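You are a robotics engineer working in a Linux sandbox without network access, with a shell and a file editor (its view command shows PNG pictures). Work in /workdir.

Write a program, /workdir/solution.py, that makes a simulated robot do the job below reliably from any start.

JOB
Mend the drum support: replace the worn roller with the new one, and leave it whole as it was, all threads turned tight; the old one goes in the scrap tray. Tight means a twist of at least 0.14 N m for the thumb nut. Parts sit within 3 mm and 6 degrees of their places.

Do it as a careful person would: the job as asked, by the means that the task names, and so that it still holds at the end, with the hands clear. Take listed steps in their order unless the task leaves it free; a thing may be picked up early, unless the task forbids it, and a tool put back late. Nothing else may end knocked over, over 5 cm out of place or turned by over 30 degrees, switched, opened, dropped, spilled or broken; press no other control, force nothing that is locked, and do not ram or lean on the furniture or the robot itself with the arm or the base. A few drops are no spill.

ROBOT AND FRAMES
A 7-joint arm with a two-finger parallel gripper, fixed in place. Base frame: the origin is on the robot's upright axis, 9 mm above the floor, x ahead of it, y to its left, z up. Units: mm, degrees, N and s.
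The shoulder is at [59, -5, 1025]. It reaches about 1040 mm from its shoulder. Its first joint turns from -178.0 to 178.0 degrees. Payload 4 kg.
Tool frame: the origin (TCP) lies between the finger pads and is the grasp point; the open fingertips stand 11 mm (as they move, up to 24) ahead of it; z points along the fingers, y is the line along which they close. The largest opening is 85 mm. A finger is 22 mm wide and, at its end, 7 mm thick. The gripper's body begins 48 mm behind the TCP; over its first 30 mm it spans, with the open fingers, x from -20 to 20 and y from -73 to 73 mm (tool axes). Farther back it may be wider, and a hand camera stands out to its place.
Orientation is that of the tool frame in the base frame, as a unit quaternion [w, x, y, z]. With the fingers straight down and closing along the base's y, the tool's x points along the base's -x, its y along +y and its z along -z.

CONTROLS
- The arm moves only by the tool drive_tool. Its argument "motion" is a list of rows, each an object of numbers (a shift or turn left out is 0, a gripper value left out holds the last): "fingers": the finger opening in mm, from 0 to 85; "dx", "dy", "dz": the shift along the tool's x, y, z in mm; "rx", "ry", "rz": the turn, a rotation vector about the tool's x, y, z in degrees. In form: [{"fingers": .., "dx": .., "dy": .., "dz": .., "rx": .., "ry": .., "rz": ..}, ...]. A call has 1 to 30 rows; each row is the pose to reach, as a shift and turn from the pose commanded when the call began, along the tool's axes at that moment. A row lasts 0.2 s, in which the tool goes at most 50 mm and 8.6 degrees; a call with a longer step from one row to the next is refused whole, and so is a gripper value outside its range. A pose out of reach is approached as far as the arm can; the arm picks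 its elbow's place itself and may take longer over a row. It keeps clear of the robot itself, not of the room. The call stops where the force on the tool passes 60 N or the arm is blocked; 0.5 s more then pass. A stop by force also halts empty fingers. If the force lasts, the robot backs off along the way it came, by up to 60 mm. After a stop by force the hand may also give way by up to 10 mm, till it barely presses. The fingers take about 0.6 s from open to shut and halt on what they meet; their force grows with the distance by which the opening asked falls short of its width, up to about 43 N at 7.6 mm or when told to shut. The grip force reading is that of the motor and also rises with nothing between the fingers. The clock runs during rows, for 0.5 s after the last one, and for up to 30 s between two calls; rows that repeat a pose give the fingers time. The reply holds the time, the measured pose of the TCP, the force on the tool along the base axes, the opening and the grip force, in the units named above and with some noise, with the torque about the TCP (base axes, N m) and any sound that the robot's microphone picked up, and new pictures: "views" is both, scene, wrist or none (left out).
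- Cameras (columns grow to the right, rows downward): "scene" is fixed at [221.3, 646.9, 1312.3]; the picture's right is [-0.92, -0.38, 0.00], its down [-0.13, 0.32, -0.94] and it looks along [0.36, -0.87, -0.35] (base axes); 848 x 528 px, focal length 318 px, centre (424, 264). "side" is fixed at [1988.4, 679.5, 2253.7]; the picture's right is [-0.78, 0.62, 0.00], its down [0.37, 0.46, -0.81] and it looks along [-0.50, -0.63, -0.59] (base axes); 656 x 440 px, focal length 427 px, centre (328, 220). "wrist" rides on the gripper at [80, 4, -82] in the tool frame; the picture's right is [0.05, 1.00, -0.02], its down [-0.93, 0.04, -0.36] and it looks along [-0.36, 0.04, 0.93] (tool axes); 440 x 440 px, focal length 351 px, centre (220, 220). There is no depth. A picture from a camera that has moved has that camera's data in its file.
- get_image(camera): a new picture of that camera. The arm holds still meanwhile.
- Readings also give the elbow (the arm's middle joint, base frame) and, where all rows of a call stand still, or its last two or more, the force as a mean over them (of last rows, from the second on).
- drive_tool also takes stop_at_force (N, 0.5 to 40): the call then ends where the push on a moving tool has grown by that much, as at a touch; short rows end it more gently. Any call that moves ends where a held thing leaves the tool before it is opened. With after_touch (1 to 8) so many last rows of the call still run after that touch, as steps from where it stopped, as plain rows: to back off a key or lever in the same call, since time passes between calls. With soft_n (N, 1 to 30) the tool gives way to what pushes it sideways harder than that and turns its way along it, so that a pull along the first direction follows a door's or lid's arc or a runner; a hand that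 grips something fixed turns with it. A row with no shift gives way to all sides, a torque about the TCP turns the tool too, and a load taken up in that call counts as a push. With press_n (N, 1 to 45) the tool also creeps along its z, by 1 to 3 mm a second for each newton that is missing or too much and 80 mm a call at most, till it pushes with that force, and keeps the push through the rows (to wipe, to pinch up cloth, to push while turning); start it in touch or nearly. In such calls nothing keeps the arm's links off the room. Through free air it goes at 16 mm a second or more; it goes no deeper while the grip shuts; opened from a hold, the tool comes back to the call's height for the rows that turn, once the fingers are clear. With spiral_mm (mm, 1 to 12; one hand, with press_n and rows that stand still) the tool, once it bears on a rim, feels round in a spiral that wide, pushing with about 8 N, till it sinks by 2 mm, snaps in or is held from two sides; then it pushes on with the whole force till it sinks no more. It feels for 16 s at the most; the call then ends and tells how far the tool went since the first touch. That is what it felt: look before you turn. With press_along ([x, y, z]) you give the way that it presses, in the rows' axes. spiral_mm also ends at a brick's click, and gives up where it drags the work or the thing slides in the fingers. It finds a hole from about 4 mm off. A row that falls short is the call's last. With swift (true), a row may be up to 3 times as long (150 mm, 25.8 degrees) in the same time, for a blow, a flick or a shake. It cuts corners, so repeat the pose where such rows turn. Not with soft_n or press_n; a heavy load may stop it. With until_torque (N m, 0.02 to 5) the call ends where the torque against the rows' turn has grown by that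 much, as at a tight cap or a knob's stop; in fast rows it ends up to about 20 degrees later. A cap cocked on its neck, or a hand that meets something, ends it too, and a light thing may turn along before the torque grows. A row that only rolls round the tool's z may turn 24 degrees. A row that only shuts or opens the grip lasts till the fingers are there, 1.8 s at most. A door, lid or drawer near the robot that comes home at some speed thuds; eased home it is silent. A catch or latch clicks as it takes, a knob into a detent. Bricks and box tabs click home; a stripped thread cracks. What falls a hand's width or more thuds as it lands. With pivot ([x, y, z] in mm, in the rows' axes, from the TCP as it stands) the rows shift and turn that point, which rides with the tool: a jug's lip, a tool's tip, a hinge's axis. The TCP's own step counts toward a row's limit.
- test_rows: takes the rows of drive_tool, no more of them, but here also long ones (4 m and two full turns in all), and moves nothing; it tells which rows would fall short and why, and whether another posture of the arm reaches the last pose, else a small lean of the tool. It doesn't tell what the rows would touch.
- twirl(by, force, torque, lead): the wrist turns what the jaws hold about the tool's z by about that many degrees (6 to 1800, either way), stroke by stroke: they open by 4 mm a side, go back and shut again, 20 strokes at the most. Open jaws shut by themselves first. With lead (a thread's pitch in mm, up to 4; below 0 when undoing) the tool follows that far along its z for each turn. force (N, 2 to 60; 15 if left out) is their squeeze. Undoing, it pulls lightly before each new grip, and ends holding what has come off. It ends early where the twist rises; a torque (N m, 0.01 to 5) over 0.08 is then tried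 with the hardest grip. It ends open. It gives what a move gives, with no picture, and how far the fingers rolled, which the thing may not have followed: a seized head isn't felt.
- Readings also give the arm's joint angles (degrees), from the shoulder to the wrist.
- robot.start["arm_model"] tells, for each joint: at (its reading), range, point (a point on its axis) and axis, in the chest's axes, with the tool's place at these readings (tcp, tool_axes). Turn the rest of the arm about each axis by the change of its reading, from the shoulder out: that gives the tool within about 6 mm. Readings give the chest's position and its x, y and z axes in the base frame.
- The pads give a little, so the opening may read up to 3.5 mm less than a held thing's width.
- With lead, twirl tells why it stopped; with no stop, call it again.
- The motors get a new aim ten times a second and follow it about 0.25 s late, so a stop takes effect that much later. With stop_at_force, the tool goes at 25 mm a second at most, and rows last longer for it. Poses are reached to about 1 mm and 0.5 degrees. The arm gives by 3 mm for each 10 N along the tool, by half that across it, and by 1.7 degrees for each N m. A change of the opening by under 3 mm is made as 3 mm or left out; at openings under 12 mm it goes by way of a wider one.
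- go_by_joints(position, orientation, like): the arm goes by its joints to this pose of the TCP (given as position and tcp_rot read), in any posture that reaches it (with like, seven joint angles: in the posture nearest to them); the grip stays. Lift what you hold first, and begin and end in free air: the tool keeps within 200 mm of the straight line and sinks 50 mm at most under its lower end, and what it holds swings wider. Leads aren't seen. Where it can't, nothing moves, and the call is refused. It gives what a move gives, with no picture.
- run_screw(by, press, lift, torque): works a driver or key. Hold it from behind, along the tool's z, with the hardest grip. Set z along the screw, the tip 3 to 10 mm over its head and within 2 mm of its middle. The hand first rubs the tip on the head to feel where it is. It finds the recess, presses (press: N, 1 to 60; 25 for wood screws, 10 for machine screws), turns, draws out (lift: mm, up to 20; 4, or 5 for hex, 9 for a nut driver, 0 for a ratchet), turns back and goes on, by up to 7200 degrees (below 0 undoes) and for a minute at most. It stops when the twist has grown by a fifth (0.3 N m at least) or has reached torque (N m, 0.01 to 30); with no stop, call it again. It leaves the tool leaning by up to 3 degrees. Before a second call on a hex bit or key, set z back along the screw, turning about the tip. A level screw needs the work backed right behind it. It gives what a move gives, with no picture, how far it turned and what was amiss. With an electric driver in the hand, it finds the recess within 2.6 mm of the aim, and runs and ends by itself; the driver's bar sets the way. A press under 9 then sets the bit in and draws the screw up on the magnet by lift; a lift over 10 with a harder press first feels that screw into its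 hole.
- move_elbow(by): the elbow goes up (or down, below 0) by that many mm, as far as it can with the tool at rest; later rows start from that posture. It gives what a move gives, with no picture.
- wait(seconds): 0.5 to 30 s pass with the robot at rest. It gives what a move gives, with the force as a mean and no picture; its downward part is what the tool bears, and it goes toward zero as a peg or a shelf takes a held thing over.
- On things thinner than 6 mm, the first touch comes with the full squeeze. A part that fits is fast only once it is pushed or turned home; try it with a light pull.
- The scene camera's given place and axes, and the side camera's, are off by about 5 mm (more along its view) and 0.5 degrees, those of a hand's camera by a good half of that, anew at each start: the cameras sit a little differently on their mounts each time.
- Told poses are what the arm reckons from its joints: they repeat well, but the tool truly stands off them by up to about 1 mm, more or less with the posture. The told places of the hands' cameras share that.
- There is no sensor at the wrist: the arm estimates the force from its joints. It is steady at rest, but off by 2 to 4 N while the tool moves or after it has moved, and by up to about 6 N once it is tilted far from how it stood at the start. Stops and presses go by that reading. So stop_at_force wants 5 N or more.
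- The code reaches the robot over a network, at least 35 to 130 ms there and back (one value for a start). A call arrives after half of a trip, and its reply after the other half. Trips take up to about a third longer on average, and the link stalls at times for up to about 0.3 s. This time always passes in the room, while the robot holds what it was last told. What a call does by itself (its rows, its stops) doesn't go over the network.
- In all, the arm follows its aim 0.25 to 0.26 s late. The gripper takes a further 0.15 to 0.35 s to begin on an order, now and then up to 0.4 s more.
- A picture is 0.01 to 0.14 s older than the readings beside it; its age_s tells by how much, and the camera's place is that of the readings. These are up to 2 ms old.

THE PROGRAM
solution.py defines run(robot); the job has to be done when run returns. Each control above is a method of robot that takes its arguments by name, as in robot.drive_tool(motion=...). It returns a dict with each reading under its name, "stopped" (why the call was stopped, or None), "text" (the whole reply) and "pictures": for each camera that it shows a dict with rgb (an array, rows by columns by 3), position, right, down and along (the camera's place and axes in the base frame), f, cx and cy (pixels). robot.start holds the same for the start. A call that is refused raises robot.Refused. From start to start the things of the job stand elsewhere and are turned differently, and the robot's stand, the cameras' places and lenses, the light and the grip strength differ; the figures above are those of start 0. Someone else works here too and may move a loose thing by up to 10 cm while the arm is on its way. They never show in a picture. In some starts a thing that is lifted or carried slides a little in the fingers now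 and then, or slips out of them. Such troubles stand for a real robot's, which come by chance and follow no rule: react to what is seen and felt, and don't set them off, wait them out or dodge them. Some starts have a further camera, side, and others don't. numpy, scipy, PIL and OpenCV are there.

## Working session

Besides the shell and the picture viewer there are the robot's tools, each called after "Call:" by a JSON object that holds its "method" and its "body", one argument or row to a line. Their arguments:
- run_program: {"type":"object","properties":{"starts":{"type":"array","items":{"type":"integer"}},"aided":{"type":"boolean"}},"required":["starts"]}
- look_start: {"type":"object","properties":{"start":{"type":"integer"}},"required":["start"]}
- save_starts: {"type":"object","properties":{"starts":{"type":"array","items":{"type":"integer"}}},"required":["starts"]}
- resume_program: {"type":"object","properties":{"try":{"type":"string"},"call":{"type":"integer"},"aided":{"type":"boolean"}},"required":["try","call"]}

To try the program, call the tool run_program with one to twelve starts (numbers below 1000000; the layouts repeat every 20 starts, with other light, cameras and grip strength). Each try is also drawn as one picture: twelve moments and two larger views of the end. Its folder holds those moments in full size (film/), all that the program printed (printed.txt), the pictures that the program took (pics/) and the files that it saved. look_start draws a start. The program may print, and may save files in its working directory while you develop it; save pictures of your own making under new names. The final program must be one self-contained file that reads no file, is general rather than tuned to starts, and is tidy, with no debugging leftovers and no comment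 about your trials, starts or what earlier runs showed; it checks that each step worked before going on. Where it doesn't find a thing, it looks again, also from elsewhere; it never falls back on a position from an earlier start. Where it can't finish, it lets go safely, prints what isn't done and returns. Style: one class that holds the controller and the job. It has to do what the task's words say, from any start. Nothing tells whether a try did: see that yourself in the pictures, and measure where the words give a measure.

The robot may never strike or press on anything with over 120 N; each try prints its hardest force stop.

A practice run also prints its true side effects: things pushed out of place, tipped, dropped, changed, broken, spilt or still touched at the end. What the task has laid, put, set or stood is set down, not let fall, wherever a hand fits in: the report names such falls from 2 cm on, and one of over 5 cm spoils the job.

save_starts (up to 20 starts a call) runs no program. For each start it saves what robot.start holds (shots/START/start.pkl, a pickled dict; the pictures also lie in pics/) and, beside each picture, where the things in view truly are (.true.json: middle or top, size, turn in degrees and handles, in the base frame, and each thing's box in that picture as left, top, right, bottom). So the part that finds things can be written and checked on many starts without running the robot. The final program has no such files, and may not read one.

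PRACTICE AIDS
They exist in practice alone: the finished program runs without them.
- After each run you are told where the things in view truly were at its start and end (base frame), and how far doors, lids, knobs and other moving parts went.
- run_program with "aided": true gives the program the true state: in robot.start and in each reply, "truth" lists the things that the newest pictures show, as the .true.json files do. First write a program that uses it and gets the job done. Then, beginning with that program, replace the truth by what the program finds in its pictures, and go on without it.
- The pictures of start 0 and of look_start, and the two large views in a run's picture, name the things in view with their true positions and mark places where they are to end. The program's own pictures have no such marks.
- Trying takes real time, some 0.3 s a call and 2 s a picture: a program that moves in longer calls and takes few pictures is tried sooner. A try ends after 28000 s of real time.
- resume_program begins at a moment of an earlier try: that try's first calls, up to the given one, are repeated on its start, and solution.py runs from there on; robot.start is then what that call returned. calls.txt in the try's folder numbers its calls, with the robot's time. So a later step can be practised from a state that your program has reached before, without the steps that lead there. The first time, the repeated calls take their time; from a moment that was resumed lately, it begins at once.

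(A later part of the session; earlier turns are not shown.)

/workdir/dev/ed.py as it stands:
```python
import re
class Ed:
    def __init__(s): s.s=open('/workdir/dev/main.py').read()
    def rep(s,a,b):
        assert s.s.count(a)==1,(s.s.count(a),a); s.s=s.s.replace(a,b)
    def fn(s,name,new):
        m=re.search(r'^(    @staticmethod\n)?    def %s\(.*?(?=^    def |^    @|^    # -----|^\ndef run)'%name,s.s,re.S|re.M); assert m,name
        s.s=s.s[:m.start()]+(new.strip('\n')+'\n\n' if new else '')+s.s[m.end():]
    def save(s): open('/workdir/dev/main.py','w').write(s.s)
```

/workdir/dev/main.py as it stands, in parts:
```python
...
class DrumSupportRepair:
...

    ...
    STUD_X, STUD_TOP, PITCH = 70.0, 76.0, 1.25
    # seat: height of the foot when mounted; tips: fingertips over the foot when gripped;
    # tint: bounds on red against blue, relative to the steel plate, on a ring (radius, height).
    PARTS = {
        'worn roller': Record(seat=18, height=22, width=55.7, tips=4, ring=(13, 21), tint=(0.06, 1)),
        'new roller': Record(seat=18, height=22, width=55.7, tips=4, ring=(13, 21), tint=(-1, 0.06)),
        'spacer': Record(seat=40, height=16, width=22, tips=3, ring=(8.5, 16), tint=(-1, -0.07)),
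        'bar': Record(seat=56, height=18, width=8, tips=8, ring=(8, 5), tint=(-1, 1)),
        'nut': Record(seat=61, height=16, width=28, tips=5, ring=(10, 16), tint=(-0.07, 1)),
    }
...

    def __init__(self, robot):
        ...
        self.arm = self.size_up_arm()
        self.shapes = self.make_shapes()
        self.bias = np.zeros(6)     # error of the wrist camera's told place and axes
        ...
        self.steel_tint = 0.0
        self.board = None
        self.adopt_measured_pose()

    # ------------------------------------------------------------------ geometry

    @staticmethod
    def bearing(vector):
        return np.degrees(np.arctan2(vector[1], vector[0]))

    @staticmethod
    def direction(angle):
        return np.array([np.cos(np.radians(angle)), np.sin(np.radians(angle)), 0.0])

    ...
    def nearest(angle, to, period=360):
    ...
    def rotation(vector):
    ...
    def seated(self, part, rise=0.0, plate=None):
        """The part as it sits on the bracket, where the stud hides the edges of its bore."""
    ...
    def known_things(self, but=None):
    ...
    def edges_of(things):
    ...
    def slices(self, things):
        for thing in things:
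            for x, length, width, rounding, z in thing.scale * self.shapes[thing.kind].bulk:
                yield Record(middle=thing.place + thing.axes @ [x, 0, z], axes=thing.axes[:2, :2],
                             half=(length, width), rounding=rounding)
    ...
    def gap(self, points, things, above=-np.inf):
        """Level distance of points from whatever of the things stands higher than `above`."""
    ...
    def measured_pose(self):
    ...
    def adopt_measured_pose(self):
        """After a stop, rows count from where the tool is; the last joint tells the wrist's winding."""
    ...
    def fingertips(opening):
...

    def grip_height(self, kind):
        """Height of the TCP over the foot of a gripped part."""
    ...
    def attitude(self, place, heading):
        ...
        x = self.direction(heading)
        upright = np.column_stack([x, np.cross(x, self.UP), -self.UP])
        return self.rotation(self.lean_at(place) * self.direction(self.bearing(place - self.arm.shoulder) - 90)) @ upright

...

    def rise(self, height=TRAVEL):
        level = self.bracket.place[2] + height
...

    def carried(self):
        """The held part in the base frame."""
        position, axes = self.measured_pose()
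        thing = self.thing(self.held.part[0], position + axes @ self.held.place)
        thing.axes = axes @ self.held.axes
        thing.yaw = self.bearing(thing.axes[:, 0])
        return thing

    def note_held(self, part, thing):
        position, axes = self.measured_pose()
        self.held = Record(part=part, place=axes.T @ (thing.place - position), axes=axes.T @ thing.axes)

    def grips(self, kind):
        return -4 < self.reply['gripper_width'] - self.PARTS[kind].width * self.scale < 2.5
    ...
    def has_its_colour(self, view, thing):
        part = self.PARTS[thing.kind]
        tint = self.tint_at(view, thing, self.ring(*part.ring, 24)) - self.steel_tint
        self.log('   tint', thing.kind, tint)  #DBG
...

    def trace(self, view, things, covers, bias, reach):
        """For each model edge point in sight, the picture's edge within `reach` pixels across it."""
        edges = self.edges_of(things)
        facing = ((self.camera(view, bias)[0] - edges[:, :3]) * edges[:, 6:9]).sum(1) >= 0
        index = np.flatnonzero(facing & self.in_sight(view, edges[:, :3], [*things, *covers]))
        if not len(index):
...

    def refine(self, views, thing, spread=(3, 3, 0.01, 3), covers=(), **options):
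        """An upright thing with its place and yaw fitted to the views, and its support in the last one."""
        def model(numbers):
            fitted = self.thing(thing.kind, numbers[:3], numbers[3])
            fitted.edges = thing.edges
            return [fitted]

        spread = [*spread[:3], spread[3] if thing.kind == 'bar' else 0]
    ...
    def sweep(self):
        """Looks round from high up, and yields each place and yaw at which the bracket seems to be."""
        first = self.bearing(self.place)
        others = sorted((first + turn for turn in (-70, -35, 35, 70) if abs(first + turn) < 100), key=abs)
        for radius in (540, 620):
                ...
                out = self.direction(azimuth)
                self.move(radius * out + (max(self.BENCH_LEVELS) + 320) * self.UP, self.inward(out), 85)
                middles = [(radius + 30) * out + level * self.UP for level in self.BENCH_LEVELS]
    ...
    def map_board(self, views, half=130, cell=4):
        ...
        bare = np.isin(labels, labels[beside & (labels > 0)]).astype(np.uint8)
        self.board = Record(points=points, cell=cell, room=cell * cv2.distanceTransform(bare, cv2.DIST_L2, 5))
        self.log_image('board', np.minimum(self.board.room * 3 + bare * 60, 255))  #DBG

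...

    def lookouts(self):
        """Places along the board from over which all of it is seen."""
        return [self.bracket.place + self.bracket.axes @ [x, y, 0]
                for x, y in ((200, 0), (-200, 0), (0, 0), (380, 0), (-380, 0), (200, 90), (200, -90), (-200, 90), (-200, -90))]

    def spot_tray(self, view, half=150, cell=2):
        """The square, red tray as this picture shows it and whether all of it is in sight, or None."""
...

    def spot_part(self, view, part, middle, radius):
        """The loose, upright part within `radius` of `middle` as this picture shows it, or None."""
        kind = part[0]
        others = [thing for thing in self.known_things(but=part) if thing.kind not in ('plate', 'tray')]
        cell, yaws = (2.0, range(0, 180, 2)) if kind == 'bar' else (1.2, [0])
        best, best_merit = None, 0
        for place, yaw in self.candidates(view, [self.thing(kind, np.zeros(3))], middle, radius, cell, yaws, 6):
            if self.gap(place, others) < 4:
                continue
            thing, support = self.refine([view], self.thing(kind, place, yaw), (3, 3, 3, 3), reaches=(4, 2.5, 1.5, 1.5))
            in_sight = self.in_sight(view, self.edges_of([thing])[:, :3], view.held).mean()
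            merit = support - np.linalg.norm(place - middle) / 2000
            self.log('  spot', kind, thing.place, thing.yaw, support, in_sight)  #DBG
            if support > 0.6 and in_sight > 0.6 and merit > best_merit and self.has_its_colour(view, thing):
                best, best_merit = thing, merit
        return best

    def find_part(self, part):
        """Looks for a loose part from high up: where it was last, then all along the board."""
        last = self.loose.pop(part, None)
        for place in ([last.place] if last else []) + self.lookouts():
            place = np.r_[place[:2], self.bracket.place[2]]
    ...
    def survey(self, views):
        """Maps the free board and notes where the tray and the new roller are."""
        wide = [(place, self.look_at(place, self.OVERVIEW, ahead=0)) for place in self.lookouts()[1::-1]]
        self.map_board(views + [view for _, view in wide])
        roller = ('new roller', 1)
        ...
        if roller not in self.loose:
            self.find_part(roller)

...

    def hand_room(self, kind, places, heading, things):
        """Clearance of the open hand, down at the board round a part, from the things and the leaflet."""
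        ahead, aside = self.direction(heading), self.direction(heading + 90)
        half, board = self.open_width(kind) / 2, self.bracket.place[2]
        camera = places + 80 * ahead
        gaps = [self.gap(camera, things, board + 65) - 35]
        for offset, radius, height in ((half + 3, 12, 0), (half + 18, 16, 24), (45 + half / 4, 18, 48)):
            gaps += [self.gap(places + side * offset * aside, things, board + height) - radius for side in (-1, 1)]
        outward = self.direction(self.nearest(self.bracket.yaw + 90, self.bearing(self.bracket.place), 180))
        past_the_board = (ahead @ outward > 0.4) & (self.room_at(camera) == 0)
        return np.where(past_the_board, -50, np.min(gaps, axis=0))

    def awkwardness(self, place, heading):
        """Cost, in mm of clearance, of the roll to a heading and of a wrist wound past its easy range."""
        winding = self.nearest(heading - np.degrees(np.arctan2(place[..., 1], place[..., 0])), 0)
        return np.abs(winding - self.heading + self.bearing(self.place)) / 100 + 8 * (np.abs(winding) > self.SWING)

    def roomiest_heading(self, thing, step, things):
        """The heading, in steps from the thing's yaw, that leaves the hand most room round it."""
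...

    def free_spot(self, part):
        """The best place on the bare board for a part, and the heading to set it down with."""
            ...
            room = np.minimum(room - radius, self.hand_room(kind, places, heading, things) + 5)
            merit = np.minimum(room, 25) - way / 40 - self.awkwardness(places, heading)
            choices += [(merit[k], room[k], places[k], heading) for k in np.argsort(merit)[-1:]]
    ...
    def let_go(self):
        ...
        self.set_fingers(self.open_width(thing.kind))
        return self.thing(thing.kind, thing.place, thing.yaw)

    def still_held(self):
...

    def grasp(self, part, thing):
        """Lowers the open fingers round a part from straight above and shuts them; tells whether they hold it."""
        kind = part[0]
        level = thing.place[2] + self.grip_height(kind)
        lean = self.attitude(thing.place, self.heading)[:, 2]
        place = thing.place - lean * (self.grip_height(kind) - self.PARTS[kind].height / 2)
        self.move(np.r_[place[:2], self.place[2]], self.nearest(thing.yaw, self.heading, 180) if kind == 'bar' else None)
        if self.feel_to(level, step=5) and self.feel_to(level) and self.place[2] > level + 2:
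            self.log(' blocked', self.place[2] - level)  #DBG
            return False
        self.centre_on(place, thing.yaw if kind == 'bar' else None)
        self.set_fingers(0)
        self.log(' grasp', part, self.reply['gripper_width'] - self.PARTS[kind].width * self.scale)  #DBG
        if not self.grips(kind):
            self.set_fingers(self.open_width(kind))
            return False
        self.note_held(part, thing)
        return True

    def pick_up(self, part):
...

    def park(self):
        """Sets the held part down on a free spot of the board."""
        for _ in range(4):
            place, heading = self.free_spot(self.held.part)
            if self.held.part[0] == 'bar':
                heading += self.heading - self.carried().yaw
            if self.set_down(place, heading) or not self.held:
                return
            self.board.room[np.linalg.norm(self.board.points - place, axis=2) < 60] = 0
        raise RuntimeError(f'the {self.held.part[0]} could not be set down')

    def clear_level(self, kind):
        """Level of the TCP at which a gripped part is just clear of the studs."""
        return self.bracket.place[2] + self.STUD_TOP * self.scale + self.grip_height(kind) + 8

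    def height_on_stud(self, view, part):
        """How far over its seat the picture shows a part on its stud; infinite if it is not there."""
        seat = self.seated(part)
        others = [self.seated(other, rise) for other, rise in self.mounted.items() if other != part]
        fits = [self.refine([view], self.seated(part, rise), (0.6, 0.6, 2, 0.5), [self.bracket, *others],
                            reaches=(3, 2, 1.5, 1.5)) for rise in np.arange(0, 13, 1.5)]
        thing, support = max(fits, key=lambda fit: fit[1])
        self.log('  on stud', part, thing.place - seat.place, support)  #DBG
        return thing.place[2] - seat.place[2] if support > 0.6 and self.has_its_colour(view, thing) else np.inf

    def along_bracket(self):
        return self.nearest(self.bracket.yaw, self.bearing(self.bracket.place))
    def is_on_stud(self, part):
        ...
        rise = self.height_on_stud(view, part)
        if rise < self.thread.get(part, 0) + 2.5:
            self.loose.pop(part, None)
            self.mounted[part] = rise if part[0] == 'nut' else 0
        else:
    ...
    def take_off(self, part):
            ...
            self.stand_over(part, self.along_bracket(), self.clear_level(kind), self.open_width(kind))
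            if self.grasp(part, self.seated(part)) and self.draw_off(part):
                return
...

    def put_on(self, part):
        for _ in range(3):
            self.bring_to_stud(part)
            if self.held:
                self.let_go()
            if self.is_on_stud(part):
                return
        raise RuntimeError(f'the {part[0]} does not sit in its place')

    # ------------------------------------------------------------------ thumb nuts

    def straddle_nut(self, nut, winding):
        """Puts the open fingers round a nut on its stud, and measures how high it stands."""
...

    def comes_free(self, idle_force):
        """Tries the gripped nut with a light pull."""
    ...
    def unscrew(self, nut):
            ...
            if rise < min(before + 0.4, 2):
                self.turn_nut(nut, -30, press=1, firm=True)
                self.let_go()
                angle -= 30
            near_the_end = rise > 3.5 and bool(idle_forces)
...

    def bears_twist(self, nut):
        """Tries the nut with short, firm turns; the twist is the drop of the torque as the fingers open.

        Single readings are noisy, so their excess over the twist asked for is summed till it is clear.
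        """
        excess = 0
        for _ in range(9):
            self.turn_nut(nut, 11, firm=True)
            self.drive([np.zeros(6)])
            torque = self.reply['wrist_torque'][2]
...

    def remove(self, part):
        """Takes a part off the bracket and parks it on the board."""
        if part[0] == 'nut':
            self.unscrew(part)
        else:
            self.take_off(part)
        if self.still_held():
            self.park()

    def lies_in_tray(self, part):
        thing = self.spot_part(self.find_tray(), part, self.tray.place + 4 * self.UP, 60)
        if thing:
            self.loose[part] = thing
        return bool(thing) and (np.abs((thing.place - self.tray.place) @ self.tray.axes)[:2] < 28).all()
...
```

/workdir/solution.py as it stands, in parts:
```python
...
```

View /tmp/m.png

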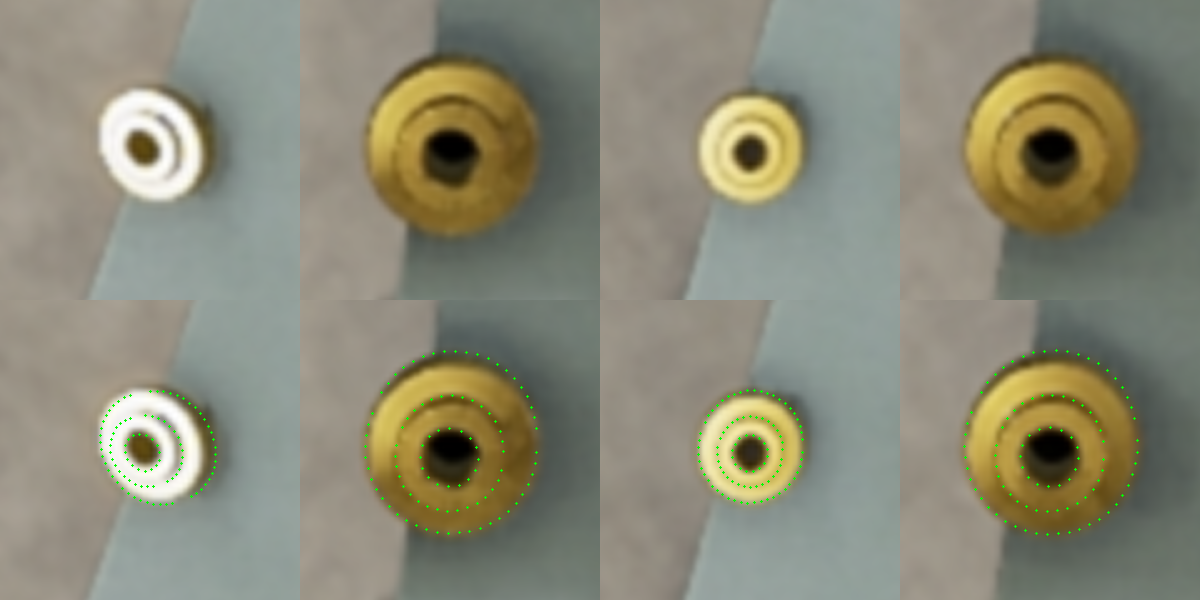

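```bash
cd /workdir && cp dev/main.py dev/main_v12.py && cat > /tmp/e3.py <<'E'
import sys; sys.path.insert(0,'/workdir/dev')
from ed import Ed
e=Ed()
# ---- shapes
e.fn('make_shapes','''    def lying(self, walls):
        """Edge rows of cylinders (radius, from, to) along x: the near halves of the rims, and the outline."""
        rows = []
        for radius, start, stop in walls:
            outline = np.vstack([self.ring(radius, z, 36, facing=5.8) for z in np.arange(start + 1, stop - 0.5, 1.2)])
            outline[:, 3:6] = self.UP
            rows += [outline] + [self.ring(radius, z, int(3 * radius), facing=1) for z in (start, stop)]
        rows = np.vstack(rows)
        rows[:, :9] = np.round(rows[:, :9].reshape(-1, 3) @ self.rotation((0, 90, 0)).T, 6).reshape(-1, 9)
        rows[:, 2] += walls[0][0]
        return [rows], [(0, 0, 11, walls[0][0], 0, 2 * walls[0][0])]

    def make_shapes(self):
        """Edges and bulk of each kind of thing at each tilt, with the origin in the middle of its foot.

        An edge row is a point, its tangent, its facing and the weight of brightness against colour;
        it shows where the facing's product with the direction to the eye is between 0 and 1.
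        A bulk row is a level slice: x, y, half length, half width, rounding, height.
        """
        ring, line = self.ring, self.line
        plate, plate_bulk, bar = [], [(0, 0, 125, 45, 0, 4.7)], []
        for side in (-1, 1):
            plate += [ring(4, 4.7, 20, x=112 * side),
                      line((125 * side, -36, 4.7), (125 * side, 36, 4.7), 14, 0.3),
                      line((-120, 45 * side, 11.3), (120, 45 * side, 11.3), 30, 0.15)]
            plate_bulk += [(0, 43.5 * side, 125, 1.5, 0, 11.3)]
            plate_bulk += [(self.STUD_X * side, 0, 0, 0, 5, z) for z in range(28, 77, 12)]
            bar += [ring(4.6, 5, 20, x=self.STUD_X * side),
                    line((88 * side, -10, 5), (88 * side, 10, 5), 8),
                    line((-85, 12 * side, 5), (85, 12 * side, 5), 30)]
        shapes = {
            ('plate', 0): (plate, plate_bulk),
            ('tray', 0): ([np.zeros((0, 10))], [(0, 0, 50, 50, 7, 29)]),
            ('bar', 0): (bar, [(0, 0, 88, 12, 0.5, 0), (0, 0, 88, 12, 0.5, 5), (0, 0, 28, 4, 0.5, 18)]),
            ('spacer', 0): ([ring(10.9, 15.5, 40, facing=-1), ring(10.9, 0.5, 40, facing=1), ring(5.5, 15.7, 18)],
                            [(0, 0, 0, 0, 10.8, z) for z in (1, 8, 16)]),
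            ('spacer', 90): self.lying([(10.9, -7.7, 7.7)]),
            ('nut', 0): ([ring(13.9, 15.5, 48, facing=-1), ring(13.9, 6.2, 48, facing=1), ring(4.6, 15.5, 16)],
                         [(0, 0, 0, 0, 13.8, z) for z in (7, 16)]),
            ('nut', 90): self.lying([(13.9, -4.8, 4.6), (8.7, -10.7, -5.5)]),
            ('nut', 180): ([ring(13.9, 9.7, 48, facing=-1), ring(13.9, 0.8, 48, facing=1), ring(4.4, 15.7, 16),
                            ring(8.6, 15.7, 32, facing=-1), ring(8.7, 10, 32, facing=1)],
                           [(0, 0, 0, 0, 13.8, z) for z in (1, 10)]),
        }
        for kind in ('worn roller', 'new roller'):
            shapes[kind, 0] = ([ring(27.85, 20, 48, facing=-1), ring(27.85, 2, 48, facing=1), ring(18.85, 21, 40),
                                ring(8.45, 21.4, 20)], [(0, 0, 0, 0, 27.5, z) for z in (2, 11, 20)])
            shapes[kind, 90] = self.lying([(27.85, -9, 9)])
        return {key: Record(edges=np.vstack(edges), bulk=np.array(bulk, float)) for key, (edges, bulk) in shapes.items()}
''')
e.fn('thing','''    def thing(self, kind, place, yaw=0.0, scale=None, tilt=0):
        """A thing that stands upright, or lies tipped by `tilt` toward its yaw."""
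        shape = self.shapes[kind, tilt]
        return self.moved(Record(kind=kind, tilt=tilt, scale=scale or self.scale, **vars(shape)), place, yaw)

    def moved(self, thing, place, yaw=None):
        yaw = thing.yaw if yaw is None else yaw
        pose = dict(place=np.array(place, float), yaw=yaw, axes=self.rotation(yaw * self.UP))
        return Record(**{**vars(thing), **pose})

    @staticmethod
    def is_oblong(thing):
        return thing.kind == 'bar' or thing.tilt == 90
''')
e.rep("""for x, length, width, rounding, z in thing.scale * self.shapes[thing.kind].bulk:
                yield Record(middle=thing.place + thing.axes @ [x, 0, z]""","""for x, y, length, width, rounding, z in thing.scale * thing.bulk:
                yield Record(middle=thing.place + thing.axes @ [x, y, z]""")
# ---- arm
e.rep("        self.board = None\n","        self.board = None\n        self.slant = 0              # how far the fingers are tipped toward the camera's side\n")
e.fn('grip_height','''    def waist(self, kind, tilt):
        """Height of the middle of a round part's widest band."""
        part = self.PARTS[kind]
        return self.scale * {0: part.waist, 90: part.width / 2, 180: part.height - part.waist}[tilt]

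    def grip_height(self, kind, tilt=0):
        """Height of the TCP over the foot of a gripped part."""
        tips = max(self.waist(kind, tilt) - 6, 2) if tilt else self.PARTS[kind].tips
        return tips + self.fingertips(self.PARTS[kind].width * self.scale)
''')
e.rep("tips: fingertips over the foot when gripped;","waist: of the widest band; tips: of the gripping fingertips;")
e.s=e.s.replace("height=22, width=55.7,","height=22, width=55.7, waist=11,").replace("height=16, width=22,","height=16, width=22, waist=8,").replace("height=18, width=8,","height=18, width=8, waist=9,").replace("height=16, width=28,","height=16, width=28, waist=11,")
e.rep("upright = np.column_stack([x, np.cross(x, self.UP), -self.UP])","axes = np.column_stack([x, np.cross(x, self.UP), -self.UP]) @ self.rotation((0, self.slant, 0))")
e.rep("- 90)) @ upright","- 90)) @ axes")
e.rep('''    def rise(self, height=TRAVEL):''','''    def take_posture(self, place):
        """Goes to a place high up with the elbow over the shoulder, which leaves all joints room both ways."""
        heading = self.inward(place)
        x, y, z, w = Rotation.from_matrix(self.attitude(place, heading)).as_quat().tolist()
        like = [float(angle) for angle in (self.bearing(place), 20, 0, 80, 0, 80, heading - self.bearing(place))]
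        self.move(place, heading, 85)
        with suppress(self.robot.Refused):
            self.reply = self.robot.go_by_joints(position=place.tolist(), orientation=[w, x, y, z], like=like)
        self.adopt_measured_pose()

    def rise(self, height=TRAVEL):''')
e.fn('carried','''    def carried(self):
        """The held part in the base frame."""
        position, axes = self.measured_pose()
        thing = self.moved(self.held.thing, position + axes @ self.held.place, self.bearing(axes @ self.held.axes[:, 0]))
        thing.axes = axes @ self.held.axes
        return thing
''')
e.fn('note_held','''    def note_held(self, part, thing):
        position, axes = self.measured_pose()
        self.held = Record(part=part, place=axes.T @ (thing.place - position), axes=axes.T @ thing.axes,
                           thing=self.thing(thing.kind, thing.place, tilt=thing.tilt))
''')
e.rep("tint = self.tint_at(view, thing, self.ring(*part.ring, 24)) - self.steel_tint",
      "skin = self.ring(3, part.width, 12) if thing.tilt == 90 else self.ring(*part.ring, 24)\n        tint = self.tint_at(view, thing, skin) - self.steel_tint")
e.rep("""        facing = ((self.camera(view, bias)[0] - edges[:, :3]) * edges[:, 6:9]).sum(1) >= 0
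        index = np.flatnonzero(facing & self.in_sight""","""        showing = self.showing(edges, self.camera(view, bias)[0] - edges[:, :3])
        index = np.flatnonzero(showing & self.in_sight""")
e.rep('''    def trace(self, view''','''    @staticmethod
    def showing(edges, to_eye):
        facing = (edges[:, 6:9] * to_eye).sum(1) / np.linalg.norm(to_eye, axis=-1)
        return (facing >= 0) & (facing <= 1)

    def trace(self, view''')
e.fn('refine','''    def refine(self, views, thing, spread=(3, 3, 0.01, 3), covers=(), **options):
        """A thing with its place and yaw fitted to the views, and its support in the last one."""
        spread = [*spread[:3], 10 if thing.tilt == 90 else spread[3] * self.is_oblong(thing)]
        numbers, support = self.fit(views, lambda n: [self.moved(thing, n[:3], n[3])], [*thing.place, thing.yaw],
                                    spread, covers, **options)
        return self.moved(thing, numbers[:3], numbers[3]), support[-1]
''')
e.rep("""        edges = self.edges_of(things)
        edges = edges[[""","""        edges = self.edges_of(things)
        edges = edges[self.showing(edges, self.UP)]
        edges = edges[[""")
e.rep("""        first = self.bearing(self.place)
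""","""        first, high = self.bearing(self.place), (max(self.BENCH_LEVELS) + 320) * self.UP
        self.take_posture(480 * self.direction(first) + high)
""")
e.rep("self.move(radius * out + (max(self.BENCH_LEVELS) + 320) * self.UP, self.inward(out), 85)","self.move(radius * out + high, self.inward(out))")
# ---- board
e.rep("""        self.board = Record(points=points, cell=cell, room=cell * cv2.distanceTransform(bare, cv2.DIST_L2, 5))
""","""        if not bare.any():
            raise RuntimeError('the board was not found')
        _, (width, length), angle = cv2.minAreaRect(cv2.findNonZero(bare))
        outward = self.direction(self.nearest(angle + 90 * (width > length), self.bearing(middle), 180))
        self.board = Record(points=points, cell=cell, room=cell * cv2.distanceTransform(bare, cv2.DIST_L2, 5),
                            outward=outward, far_edge=(points[bare > 0] @ outward).max())
        self.log(' board', cell * width, cell * length, self.bearing(outward) - 90, self.board.far_edge - middle @ outward)  #DBG
""")
e.fn('lookouts','''    def lookouts(self):
        """Places from over which the board and the table round it are seen."""
        along = np.cross(self.board.outward, self.UP)
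        return [self.bracket.place + x * along + y * self.board.outward
                for y in (0, -140, 70) for x in (200, -200, 0, 380, -380)]
''')
e.fn('spot_part','''    def spot_part(self, view, part, middle, radius):
        """The loose part within `radius` of `middle`, on whichever face this picture shows it, or None."""
        kind = part[0]
        others = [thing for thing in self.known_things(but=part) if thing.kind not in ('plate', 'tray')]
        best, best_merit = None, 0
        for tilt in (0, 90, 180):
            if (kind, tilt) not in self.shapes or best_merit > 0.85:
                continue
            model = self.thing(kind, np.zeros(3), tilt=tilt)
            cell, yaws = (2.0, range(0, 180, 2)) if kind == 'bar' else (1.2, range(0, 360, 15 if tilt == 90 else 360))
            poses = [(place, yaw) for place, yaw in self.candidates(view, [model], middle, radius, cell, yaws, 8)
                     if self.gap(place, others) > 4 and place @ self.board.outward < self.board.far_edge + 25]
            for place, yaw in poses + [(place, yaw + 180) for place, yaw in poses if tilt == 90]:
                thing, support = self.refine([view], self.moved(model, place, yaw), (3, 3, 4, 3), reaches=(4, 2.5, 1.5, 1.5))
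                in_sight = self.in_sight(view, self.edges_of([thing])[:, :3], view.held).mean()
                merit = support - np.linalg.norm(place - middle) / 2000
                self.log('  spot', kind, tilt, thing.place, thing.yaw, support, in_sight)  #DBG
                if support > 0.6 and in_sight > 0.6 and merit > best_merit and self.has_its_colour(view, thing):
                    best, best_merit = thing, merit
        return best
''')
e.fn('find_part','''    def search(self, part):
        """Yields sightings of a loose part from high up: round where it was last, then all over the board."""
        for place in ([self.loose[part].place] if part in self.loose else []) + self.lookouts():
            place = np.r_[place[:2], self.bracket.place[2]]
            thing = self.spot_part(self.look_at(place, self.OVERVIEW), part, place, 220)
            if thing:
                yield thing
        raise RuntimeError(f'the {part[0]} was not found')
''')
e.rep("""        wide = [(place, self.look_at(place, self.OVERVIEW, ahead=0)) for place in self.lookouts()[1::-1]]
""","""        ends = [self.bracket.place + x * self.bracket.axes[:, 0] for x in (-200, 200)]
        wide = [(place, self.look_at(place, self.OVERVIEW, ahead=0)) for place in ends]
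""")
e.rep("            self.find_part(roller)","            self.loose[roller] = next(self.search(roller))")
# ---- room
e.fn('hand_room','''    def hand_room(self, kind, places, heading, things):
        """Clearance of the open hand, down round a part at each place, from the things and the leaflet."""
        ahead, aside = self.direction(heading), self.direction(heading + 90)
        half, foot = self.open_width(kind) / 2, np.max(places[..., 2])
        camera = places + 80 * ahead
        gaps = [self.gap(camera, things, foot + 65) - 35]
        for offset, radius, height in ((half + 3, 12, 2.5), (half + 18, 16, 24), (45 + half / 4, 18, 48)):
            gaps += [self.gap(places + side * offset * aside, things, foot + height) - radius for side in (-1, 1)]
        gaps.append(self.board.far_edge + 20 - camera @ self.board.outward)
        return np.min(gaps, axis=0)

    def slant_room(self, places, heading, things):
        """Clearance of the hand as it swings over a part to tip it, which the arm can do only side on."""
        ahead = self.direction(heading)
        gaps = [self.gap(places + x * ahead, things, self.bracket.place[2] + 24) - 50 for x in range(-170, 150, 50)]
        side_on = np.abs(places @ ahead) < 0.45 * np.hypot(*places[:, :2].T)
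        return np.where(side_on, np.min(gaps + [self.gap(places - 25 * ahead, things) - 50], axis=0), -99)
''')
e.rep("""    def free_spot(self, part):""","""    def free_spot(self, part, tilt=0):""")
e.rep("""            merit = np.minimum(room, 25) - way""","""            if tilt:
                room = np.minimum(room, self.slant_room(places, heading, things) + 15)
            merit = np.minimum(room, 25) - way""")
# ---- handling
e.rep("        return self.thing(thing.kind, thing.place, thing.yaw)\n","        return self.moved(thing, thing.place)\n")
e.fn('grasp','''    def grasp(self, part, thing):
        """Lowers the open fingers round a part from straight above and shuts them; tells whether they hold it."""
        kind, yaw = part[0], thing.yaw if self.is_oblong(thing) else None
        height, waist = self.grip_height(kind, thing.tilt), self.waist(kind, thing.tilt)
        level = thing.place[2] + height
        place = thing.place - self.attitude(thing.place + height * self.UP, self.heading)[:, 2] * (height - waist)
        self.move(np.r_[place[:2], self.place[2]], None if yaw is None else self.nearest(yaw, self.heading, 180))
        if self.feel_to(level, step=5) and self.feel_to(level) and self.place[2] > level + 2:
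            self.log(' blocked', self.place[2] - level)  #DBG
            return False
        self.centre_on(place, yaw)
        self.set_fingers(0)
        self.log(' grasp', part, self.reply['gripper_width'] - self.PARTS[kind].width * self.scale)  #DBG
        if not self.grips(kind):
            self.set_fingers(self.open_width(kind))
            return False
        self.note_held(part, thing)
        return True
''')
e.fn('pick_up','''    def close_in(self, part):
        """Finds a loose part and brings the open fingers just over it; returns it as two pictures show it."""
        kind, board = part[0], self.bracket.place[2]
        sightings = self.search(part)
        for _ in range(20):
            last = self.loose[part]
            heading = self.roomiest_heading(last, 180 if self.is_oblong(last) else 15, self.known_things(but=part))
            above = self.look_at(last.place, self.TRAVEL + (40 if kind == 'bar' else 0), heading, 40)
            thing = self.spot_part(above, part, np.r_[last.place[:2], board], 60)
            self.loose[part] = thing or next(sightings)
            if not thing or thing.tilt != last.tilt or np.linalg.norm((thing.place - last.place)[:2]) > 15:
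                continue
            self.travel(thing.place, heading, fingers=self.open_width(kind))
            self.move(np.r_[thing.place[:2], board + max(68, thing.bulk[:, 5].max() + 38)])
            views = [above, self.look()]
            thing, support = self.refine(views, thing, (3, 3, 5, 3), reaches=(8, 6, 4, 2.5, 1.5, 1.5))
            self.log(' pick', part, thing.tilt, thing.place, thing.place[2] - board, thing.yaw, support)  #DBG
            if abs(thing.place[2] - board) < 2.7:
                thing, support = self.refine(views, self.moved(thing, np.r_[thing.place[:2], board]))
            if support > 0.5:
                return thing
            self.loose[part] = next(sightings)
        raise RuntimeError(f'the {kind} was not found')

    def tip_up(self, thing):
        """Tips a part that lies on the board a quarter turn toward upright, by swinging the hand over it."""
        kind = thing.kind
        backward = thing.tilt == 90 and abs(self.nearest(thing.yaw - self.heading, 0)) > 90
        first, second = (55, -25) if backward else (-25, 55)
        length = self.fingertips(self.PARTS[kind].width * self.scale) - 3
        for self.slant, tilt, opening in ((first, thing.tilt, 0), (second, thing.tilt - 90, self.open_width(kind))):
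            along = self.attitude(thing.place, self.heading)[:, 2]
            finger_corner = 3 * -along[2] + 11 * np.hypot(*along[:2])
            pivot = np.r_[thing.place[:2], self.bracket.place[2] + max(self.waist(kind, tilt), finger_corner + 1.5)]
            place = pivot - length * along
            self.move(place + 45 * self.UP)
            self.feel_to(place[2], step=3)
            self.set_fingers(opening)
            self.log(' tip', self.slant, self.place[2] - place[2], self.reply['gripper_width'], self.reply['wrist_force'])  #DBG
            self.move(self.place + 45 * self.UP)
        self.slant = 0
        self.rise()

    def pick_up(self, part):
        """Finds a loose part, stands it up if it has fallen over, grips it and sees how it sits in the fingers."""
        for _ in range(8):
            thing = self.loose[part] = self.close_in(part)
            if not self.grasp(part, thing):
                continue
            thing, support = self.refine([self.look()], thing, (1, 1, 0.01, 2), reaches=(3, 2, 1.5, 1.5))
            self.note_held(part, thing)
            self.log('  in hand', self.held.place, self.bearing(self.held.axes[:, 0]), support)  #DBG
            del self.loose[part]
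            self.rise()
            if self.still_held():
                if not thing.tilt:
                    return
                if self.park():
                    self.tip_up(self.loose[part])
        raise RuntimeError(f'the {part[0]} could not be picked up')
''')
e.fn('park','''    def park(self):
        """Sets the held part down on a free spot of the board; tells whether it stayed in the fingers till then."""
        for _ in range(4):
            place, heading = self.free_spot(self.held.part, self.held.thing.tilt)
            if self.held.part[0] == 'bar':
                heading += self.heading - self.carried().yaw
            if self.set_down(place, heading):
                return True
            if not self.held:
                return False
            self.board.room[np.linalg.norm(self.board.points - place, axis=2) < 60] = 0
        raise RuntimeError(f'the {self.held.part[0]} could not be set down')
''')
e.fn('height_on_stud','''    def height_on_stud(self, view, part):
        """How far over its seat the picture shows a part on its stud; infinite if it is not there."""
        seat = self.seated(part)
        others = [self.seated(other, rise) for other, rise in self.mounted.items() if other != part]
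        rises = np.arange(0, self.STUD_TOP - self.PARTS[part[0]].seat, 2)
        fits = [self.refine([view], self.seated(part, rise), (0.8, 0.8, 1.2, 0.5), [self.bracket, *others],
                            reaches=(3, 2, 1.5, 1.5)) for rise in rises]
        thing, support = fits[np.argmax([fit[1] for fit in fits] + 0.1 * (rises == 0))]
        self.log('  on stud', part, thing.place - seat.place, support)  #DBG
        return thing.place[2] - seat.place[2] if support > 0.65 and self.has_its_colour(view, thing) else np.inf
''')
e.rep("""        if rise < self.thread.get(part, 0) + 2.5:
            self.loose.pop(part, None)
            self.mounted[part] = rise if part[0] == 'nut' else 0""","""        if rise < np.inf:
            self.loose.pop(part, None)
            self.mounted[part] = rise if part[0] == 'nut' or rise > 2.5 else 0""")
e.rep("if self.grasp(part, self.seated(part)) and self.draw_off(part):","if self.grasp(part, self.seated(part, self.mounted[part])) and self.draw_off(part):")
e.fn('put_on','''    def put_on(self, part):
        """Mounts the roller, the spacer or the bar, and looks whether it lies on its seat."""
        for _ in range(3):
            self.bring_to_stud(part)
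            if self.held:
                self.let_go()
            if self.is_on_stud(part):
                if not self.mounted[part]:
                    return
                self.remove(part)
        raise RuntimeError(f'the {part[0]} does not sit in its place')
''')
e.fn('remove','''    def remove(self, part):
        """Takes a part off the bracket and parks it on the board."""
        if part[0] == 'nut':
            self.unscrew(part)
        else:
            self.take_off(part)
        for _ in range(4):
            if not self.still_held():
                self.pick_up(part)
            if self.park():
                return
        raise RuntimeError(f'the {part[0]} keeps slipping out of the fingers')
''')
# ---- nuts
e.rep("""                self.turn_nut(nut, -30, press=1, firm=True)
                self.let_go()
""","""                self.wrench(nut, -30)
""")
e.rep('''    def comes_free(''','''    def wrench(self, nut, angle):
        """A short, firm turn that bears down to hold the bracket; returns the twist that opening takes away."""
        level = self.place[2]
        self.turn_nut(nut, angle, firm=True, press=2.2)
        self.drive([np.array([0, 0, self.place[2] - level, 0, 0, 0])])
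        self.drive([np.zeros(6)])
        torque = self.reply['wrist_torque'][2]
        self.let_go()
        self.log(' twist', torque - self.reply['wrist_torque'][2])  #DBG
        return torque - self.reply['wrist_torque'][2]

    def comes_free(''')
e.fn('bears_twist','''    def bears_twist(self, nut):
        """Tells whether the nut twice bears more than the twist asked for; gives up where it turns freely."""
        twists = []
        while len(twists) < 2 or (len(twists) < 9 and max(twists[-2:]) > 0.06):
            twists.append(self.wrench(nut, 11))
            if sum(twist > 1.2 * self.TIGHT for twist in twists) == 2:
                return True
        return False
''')
e.save()
E
python /tmp/e3.py && cat > dev/stress.py <<'E'

# ---- drop injection (development only)
import random
DROPS = int(os.environ.get('DROPS', NDROPS))
_call = Spy.__getattr__
def _get(s, name):
    call = _call(s, name)
    if name != 'drive_tool': return call
    def drive(**kw):
        j = s.__dict__.get('job')
        if 'rng' not in s.__dict__:
            s.rng = random.Random(str(s.start['position']) + 'SEED'); s.marks = sorted(s.rng.uniform(0, 3400) for _ in range(DROPS)); s.way = 0
        m = kw['motion']; d = float(np.linalg.norm([m[-1][k] for k in ('dx', 'dy', 'dz')]))
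        if j is not None and j.held and not j.held.thing.tilt and d > 15 and 'stop_at_force' not in kw:
            s.way += d
            if s.marks and s.way > s.marks[0]:
                s.marks.pop(0); k = s.rng.randrange(len(m))
                rows = [dict(r) for r in m[:k + 2]]; rows[k]['fingers'] = min(j.reply['gripper_width'] + 10, 85)
                call(motion=rows)
                r = dict(call(motion=[{'fingers': 0}], views='wrist')); r['stopped'] = 'the held thing left the tool'
                print(len(s.calls) - 1, 'DROP', j.held.part, 'row', k, len(m), [round(m[-1][k]) for k in ('dx', 'dy', 'dz')], r['position'], file=s.f)
                return r
        return call(**kw)
    return drive
Spy.__getattr__ = _get
_init = DrumSupportRepair.__init__
def _i(self, robot): _init(self, robot); robot.job = self
DrumSupportRepair.__init__ = _i
E
cat > dev/build.sh <<'E'
#!/bin/sh
cd /workdir
if [ "$1" = final ]; then grep -v '#DBG' dev/main.py > solution.py
elif [ "$1" = stress ]; then (cat dev/main.py dev/wrap.py; sed "s/NDROPS/$2/; s/SEED/$3/" dev/stress.py) > solution.py
else cat dev/main.py dev/wrap.py > solution.py; fi
python -m py_compile solution.py && wc -l solution.py
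E
dev/build.sh stress 4 a; grep -n "find_part\|UPRIGHT\|self.shapes\[" dev/main.py
```

```text
1350 solution.py
135:        shape = self.shapes[kind, tilt]
```

```bash
cd /workdir && cat > /tmp/e4.py <<'E'
import sys; sys.path.insert(0,'/workdir/dev')
from ed import Ed
e=Ed()
e.rep("""        self.move(place, heading, 85)
        with suppress(self.robot""","""        with suppress(RuntimeError):
            self.move(place, heading, 85)
        with suppress(self.robot""")
e.fn('hand_room','''    def hand_room(self, kind, places, heading, things):
        """Clearance of the open hand, down round a part, from the things and from the leaflet behind the board."""
        half, foot = self.open_width(kind) / 2, np.max(places[..., 2])
        limbs = [(80 * self.direction(heading), 35, 65)]
        for aside in (self.direction(heading - 90), self.direction(heading + 90)):
            limbs += [((half + 3) * aside, 12, 2.5), ((half + 18) * aside, 16, 24), ((45 + half / 4) * aside, 18, 48)]
        return np.min([np.minimum(self.gap(places + offset, things, foot + height),
                                  self.board.far_edge + 40 - (places + offset) @ self.board.outward) - radius
                       for offset, radius, height in limbs], axis=0)
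''')
e.rep("""            cell, yaws = (2.0, range(0, 180, 2)) if kind == 'bar' else (1.2, range(0, 360, 15 if tilt == 90 else 360))
""","""            cell, yaws = 1.2, range(0, 360, 15 if tilt == 90 else 360)
            if kind == 'bar':
                cell, yaws = 2.0, self.loose[part].yaw + np.arange(-90, 90, 2)
""")
e.save()
E
python /tmp/e4.py; dev/build.sh stress 4 a; cat > /tmp/h.py <<'E'
import sys; sys.path.insert(0,'/workdir/dev')
from replay import *
import time
np.set_printoptions(precision=1,suppress=True,linewidth=200)
N=load('/workdir/dev/main.py').DrumSupportRepair
def hook(C):
    old=C.height_on_stud
    def f(self,view,part):
        t=time.time(); a=N.height_on_stud(self,view,part); t=time.time()-t
        print(part[0],'%.1f/%.1f (%.1fs)'%(a,old(self,view,part),t),end='; ')
        return old(self,view,part)
    C.height_on_stud=f
for r in ('45','24','27','36'):
    j=replay('012_start'+r,hook,360); print()
    T={t['name']:t for c in j.robot.l for t in (c[2].get('truth') or [])}
    B,L=T['dryer roller parts board'],T['drum support leaflet']; o=j.direction(B['yaw']+90); d=np.subtract(L['centre'],B['centre'])
    print(B['size'],L['size'],L['tilt'],L['yaw']-B['yaw'],'out',d@o-B['size'][1]/2,'along',d@j.direction(B['yaw']),set(T))
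E
python /tmp/h.py
```

```text
1352 solution.py
new roller -0.5/-0.5 (0.2s); spacer 0.4/2.7 (0.1s); Stopped: the spacer was not found. Not done: refit the spacer, refit the bar, tighten the first nut, tighten the second nut.

[704.0, 217.0, 8.0] [420.0, 193.0, 265.0] 0 3.0 out 166.32397315020228 along -27.6547244053684 {'worn roller', 'thumb nut', 'drum support leaflet', 'spacer', 'scrap', 'dryer roller parts board', 'keeper bar', 'roller bracket', 'small orange t-shirt', 'scrap tray', 'new roller'}
new roller -0.0/-0.0 (0.2s); spacer 0.2/0.3 (0.1s); bar -0.4/-0.4 (0.1s); 
[726.0, 221.0, 8.0] [420.0, 193.0, 265.0] 0 -4.0 out 143.60003990205794 along -16.09874907477487 {'worn roller', 'thumb nut', 'detergent drawer leaflet', 'drum support leaflet', 'spacer', 'scrap', 'dryer roller parts board', 'keeper bar', 'roller bracket', 'small orange t-shirt', 'scrap tray', 'new roller', 'card box leaflet'}
new roller -0.0/-0.1 (0.1s); spacer -0.1/0.0 (0.1s); bar -0.1/-0.1 (0.1s); 
[718.0, 226.0, 8.0] [420.0, 193.0, 265.0] 0 -10.0 out 175.20881254392373 along 19.174993403425898 {'worn roller', 'thumb nut', 'detergent drawer leaflet', 'drum support leaflet', 'scrap', 'dryer roller parts board', 'spacer', 'keeper bar', 'roller bracket', 'small orange t-shirt', 'scrap tray', 'new roller', 'card box leaflet'}
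new roller -0.4/-0.4 (0.2s); spacer 0.0/0.1 (0.1s); bar 0.4/0.7 (0.1s); 
[732.0, 230.0, 8.0] [420.0, 193.0, 265.0] 0 4.0 out 156.46230652599377 along -6.649521455517672 {'worn roller', 'thumb nut', 'drum support leaflet', 'spacer', 'scrap', 'dryer roller parts board', 'keeper bar', 'roller bracket', 'small orange t-shirt', 'scrap tray', 'new roller'}
```

Call:
{"method": "run_program", "body": {
  "starts": [35,44,40,41],
  "aided": true
}}

```text
start 35: the program ran to its end; ended at 574 s after 314 calls; force stops 0; side effects: dr worn on the floor; dr worn was dropped, not set down; picture: runs/015_start35/film.png
truly, at the start (base frame, mm): roller bracket middle [505.0, 276.0, 788.0], turned -66.0 degrees; new roller middle [345.0, 458.0, 762.0], turned 160.0 degrees; new roller middle [532.0, 216.0, 779.0], turned -66.0 degrees; spacer middle [532.0, 216.0, 797.0], turned -66.0 degrees; keeper bar middle [505.0, 276.0, 813.0], turned -66.0 degrees; thumb nut middle [478.0, 337.0, 819.0], turned -51.0 degrees; thumb nut middle [532.0, 216.0, 818.0], turned -66.0 degrees; worn roller middle [478.0, 337.0, 779.0], turned -66.0 degrees; scrap top [695.0, 116.0, 756.0], turned -170.0 degrees; scrap tray middle [695.0, 116.0, 766.0], turned -170.0 degrees
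truly, at the end (base frame, mm): roller bracket middle [512.0, 270.0, 788.0], turned -66.0 degrees; new roller middle [345.0, 458.0, 762.0], turned 160.0 degrees; spacer middle [385.0, 381.0, 759.0], turned -65.0 degrees; new roller middle [539.0, 210.0, 779.0], turned -66.0 degrees; spacer middle [539.0, 210.0, 797.0], turned -66.0 degrees; keeper bar middle [578.0, 341.0, 760.0], turned -65.0 degrees; thumb nut middle [442.0, 429.0, 759.0], turned -112.0 degrees; thumb nut middle [666.0, 212.0, 759.0], turned 40.0 degrees; worn roller middle [351.0, -93.0, 35.0], turned -121.0 degrees; scrap top [698.0, 115.0, 756.0], turned -171.0 degrees; small orange t-shirt middle [300.0, 830.0, 774.0], its own corners (two of the hem, then the upper outer ends) [[283.0, 801.0, 752.0], [307.0, 812.0, 744.0], [400.0, 802.0, 744.0], [215.0, 889.0, 745.0]], the middle of its top edge [323.0, 871.0, 745.0], 21% lying open
Stopped: the worn roller was not found. Not done: scrap the worn roller, fit the new roller, refit the spacer, refit the bar, tighten the first nut, tighten the second nut.

start 44: the program ran to its end; ended at 964 s after 629 calls; force stops 0; side effects: none; picture: runs/015_start44/film.png
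truly, at the start (base frame, mm): roller bracket middle [527.0, 234.0, 785.0], turned -46.0 degrees; new roller middle [356.0, 345.0, 758.0], turned -96.0 degrees; new roller middle [575.0, 184.0, 776.0], turned -46.0 degrees; spacer middle [575.0, 184.0, 795.0], turned -46.0 degrees; keeper bar middle [527.0, 234.0, 812.0], turned -46.0 degrees; thumb nut middle [478.0, 284.0, 817.0], turned 61.0 degrees; thumb nut middle [575.0, 184.0, 817.0], turned -46.0 degrees; worn roller middle [478.0, 284.0, 776.0], turned -46.0 degrees; scrap top [774.0, 85.0, 751.0], turned 159.0 degrees; dryer roller parts board middle [585.0, 232.0, 743.0], turned -40.0 degrees
truly, at the end (base frame, mm): roller bracket middle [521.0, 230.0, 785.0], turned -45.0 degrees; new roller middle [471.0, 278.0, 776.0], turned 0.0 degrees; new roller middle [570.0, 181.0, 776.0], turned -45.0 degrees; keeper bar middle [522.0, 229.0, 812.0], turned -45.0 degrees; thumb nut middle [471.0, 278.0, 817.0], turned -95.0 degrees; thumb nut middle [571.0, 181.0, 817.0], turned 118.0 degrees; worn roller middle [773.0, 85.0, 762.0], turned -83.0 degrees; scrap top [774.0, 85.0, 751.0], turned 159.0 degrees; dryer roller parts board middle [585.0, 232.0, 743.0], turned -40.0 degrees; scrap tray middle [774.0, 85.0, 761.0], turned 159.0 degrees; drum support leaflet middle [736.0, 437.0, 872.0], turned -44.0 degrees
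The roller is replaced, both nuts are tight and the worn roller is in the tray.

start 40: the program ran to its end; ended at 852 s after 535 calls; force stops 0; side effects: none; picture: runs/015_start40/film.png
truly, at the start (base frame, mm): roller bracket middle [528.0, 172.0, 772.0], turned -56.0 degrees; new roller middle [678.0, 144.0, 745.0], turned -113.0 degrees; spacer middle [489.0, 230.0, 782.0], turned -56.0 degrees; new roller middle [567.0, 115.0, 763.0], turned -56.0 degrees; spacer middle [567.0, 115.0, 782.0], turned -56.0 degrees; keeper bar middle [528.0, 172.0, 799.0], turned -56.0 degrees; thumb nut middle [489.0, 230.0, 803.0], turned -56.0 degrees; thumb nut middle [567.0, 115.0, 804.0], turned -168.0 degrees; worn roller middle [489.0, 230.0, 763.0], turned -56.0 degrees; scrap top [731.0, -9.0, 738.0], turned -47.0 degrees
truly, at the end (base frame, mm): roller bracket middle [525.0, 171.0, 772.0], turned -56.0 degrees; new roller middle [486.0, 228.0, 763.0], turned -137.0 degrees; spacer middle [486.0, 228.0, 782.0], turned -71.0 degrees; new roller middle [565.0, 113.0, 763.0], turned -56.0 degrees; spacer middle [565.0, 113.0, 782.0], turned -56.0 degrees; keeper bar middle [526.0, 171.0, 799.0], turned -56.0 degrees; thumb nut middle [486.0, 228.0, 803.0], turned -140.0 degrees; thumb nut middle [565.0, 113.0, 803.0], turned 120.0 degrees; worn roller middle [732.0, -9.0, 749.0], turned -137.0 degrees; scrap top [731.0, -9.0, 738.0], turned -47.0 degrees; dryer roller parts board middle [565.0, 190.0, 730.0], turned -52.0 degrees; scrap tray middle [731.0, -9.0, 748.0], turned -47.0 degrees; drum support leaflet middle [762.0, 377.0, 858.0], turned -49.0 degrees
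The roller is replaced, both nuts are tight and the worn roller is in the tray.

start 41: the program ran to its end; ended at 520 s after 316 calls; force stops 1, the hardest at 60 N; side effects: none; picture: runs/015_start41/film.png
truly, at the start (base frame, mm): roller bracket middle [404.0, -317.0, 771.0], turned -88.0 degrees; new roller middle [450.0, -24.0, 745.0], turned -166.0 degrees; spacer middle [401.0, -249.0, 781.0], turned -88.0 degrees; new roller middle [407.0, -384.0, 762.0], turned -88.0 degrees; spacer middle [407.0, -384.0, 781.0], turned -88.0 degrees; keeper bar middle [404.0, -317.0, 797.0], turned -88.0 degrees; thumb nut middle [401.0, -249.0, 804.0], turned 24.0 degrees; thumb nut middle [407.0, -384.0, 801.0], turned -88.0 degrees; worn roller middle [401.0, -249.0, 762.0], turned -88.0 degrees; scrap top [460.0, -540.0, 738.0], turned -47.0 degrees; dryer roller parts board middle [447.0, -294.0, 730.0], turned -89.0 degrees; scrap tray middle [460.0, -540.0, 748.0], turned -47.0 degrees
truly, at the end (base frame, mm): roller bracket middle [403.0, -319.0, 771.0], turned -88.0 degrees; new roller middle [450.0, -24.0, 745.0], turned -166.0 degrees; spacer middle [401.0, -252.0, 781.0], turned -88.0 degrees; new roller middle [405.0, -386.0, 762.0], turned -88.0 degrees; keeper bar middle [403.0, -319.0, 797.0], turned -88.0 degrees; thumb nut middle [401.0, -252.0, 804.0], turned 24.0 degrees; thumb nut middle [503.0, -178.0, 742.0], turned -34.0 degrees; worn roller middle [401.0, -252.0, 762.0], turned -88.0 degrees; scrap top [461.0, -540.0, 738.0], turned -47.0 degrees; dryer roller parts board middle [447.0, -294.0, 730.0], turned -89.0 degrees; drum support leaflet middle [716.0, -296.0, 859.0], turned -97.0 degrees;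 scrap tray middle [461.0, -540.0, 748.0], turned -47.0 degrees
Stopped: the nut could not be picked up. Not done: undo the first nut, undo the second nut, take off the bar, take off the spacer, scrap the worn roller, fit the new roller, refit the spacer, refit the bar, tighten the first nut, tighten the second nut.
```

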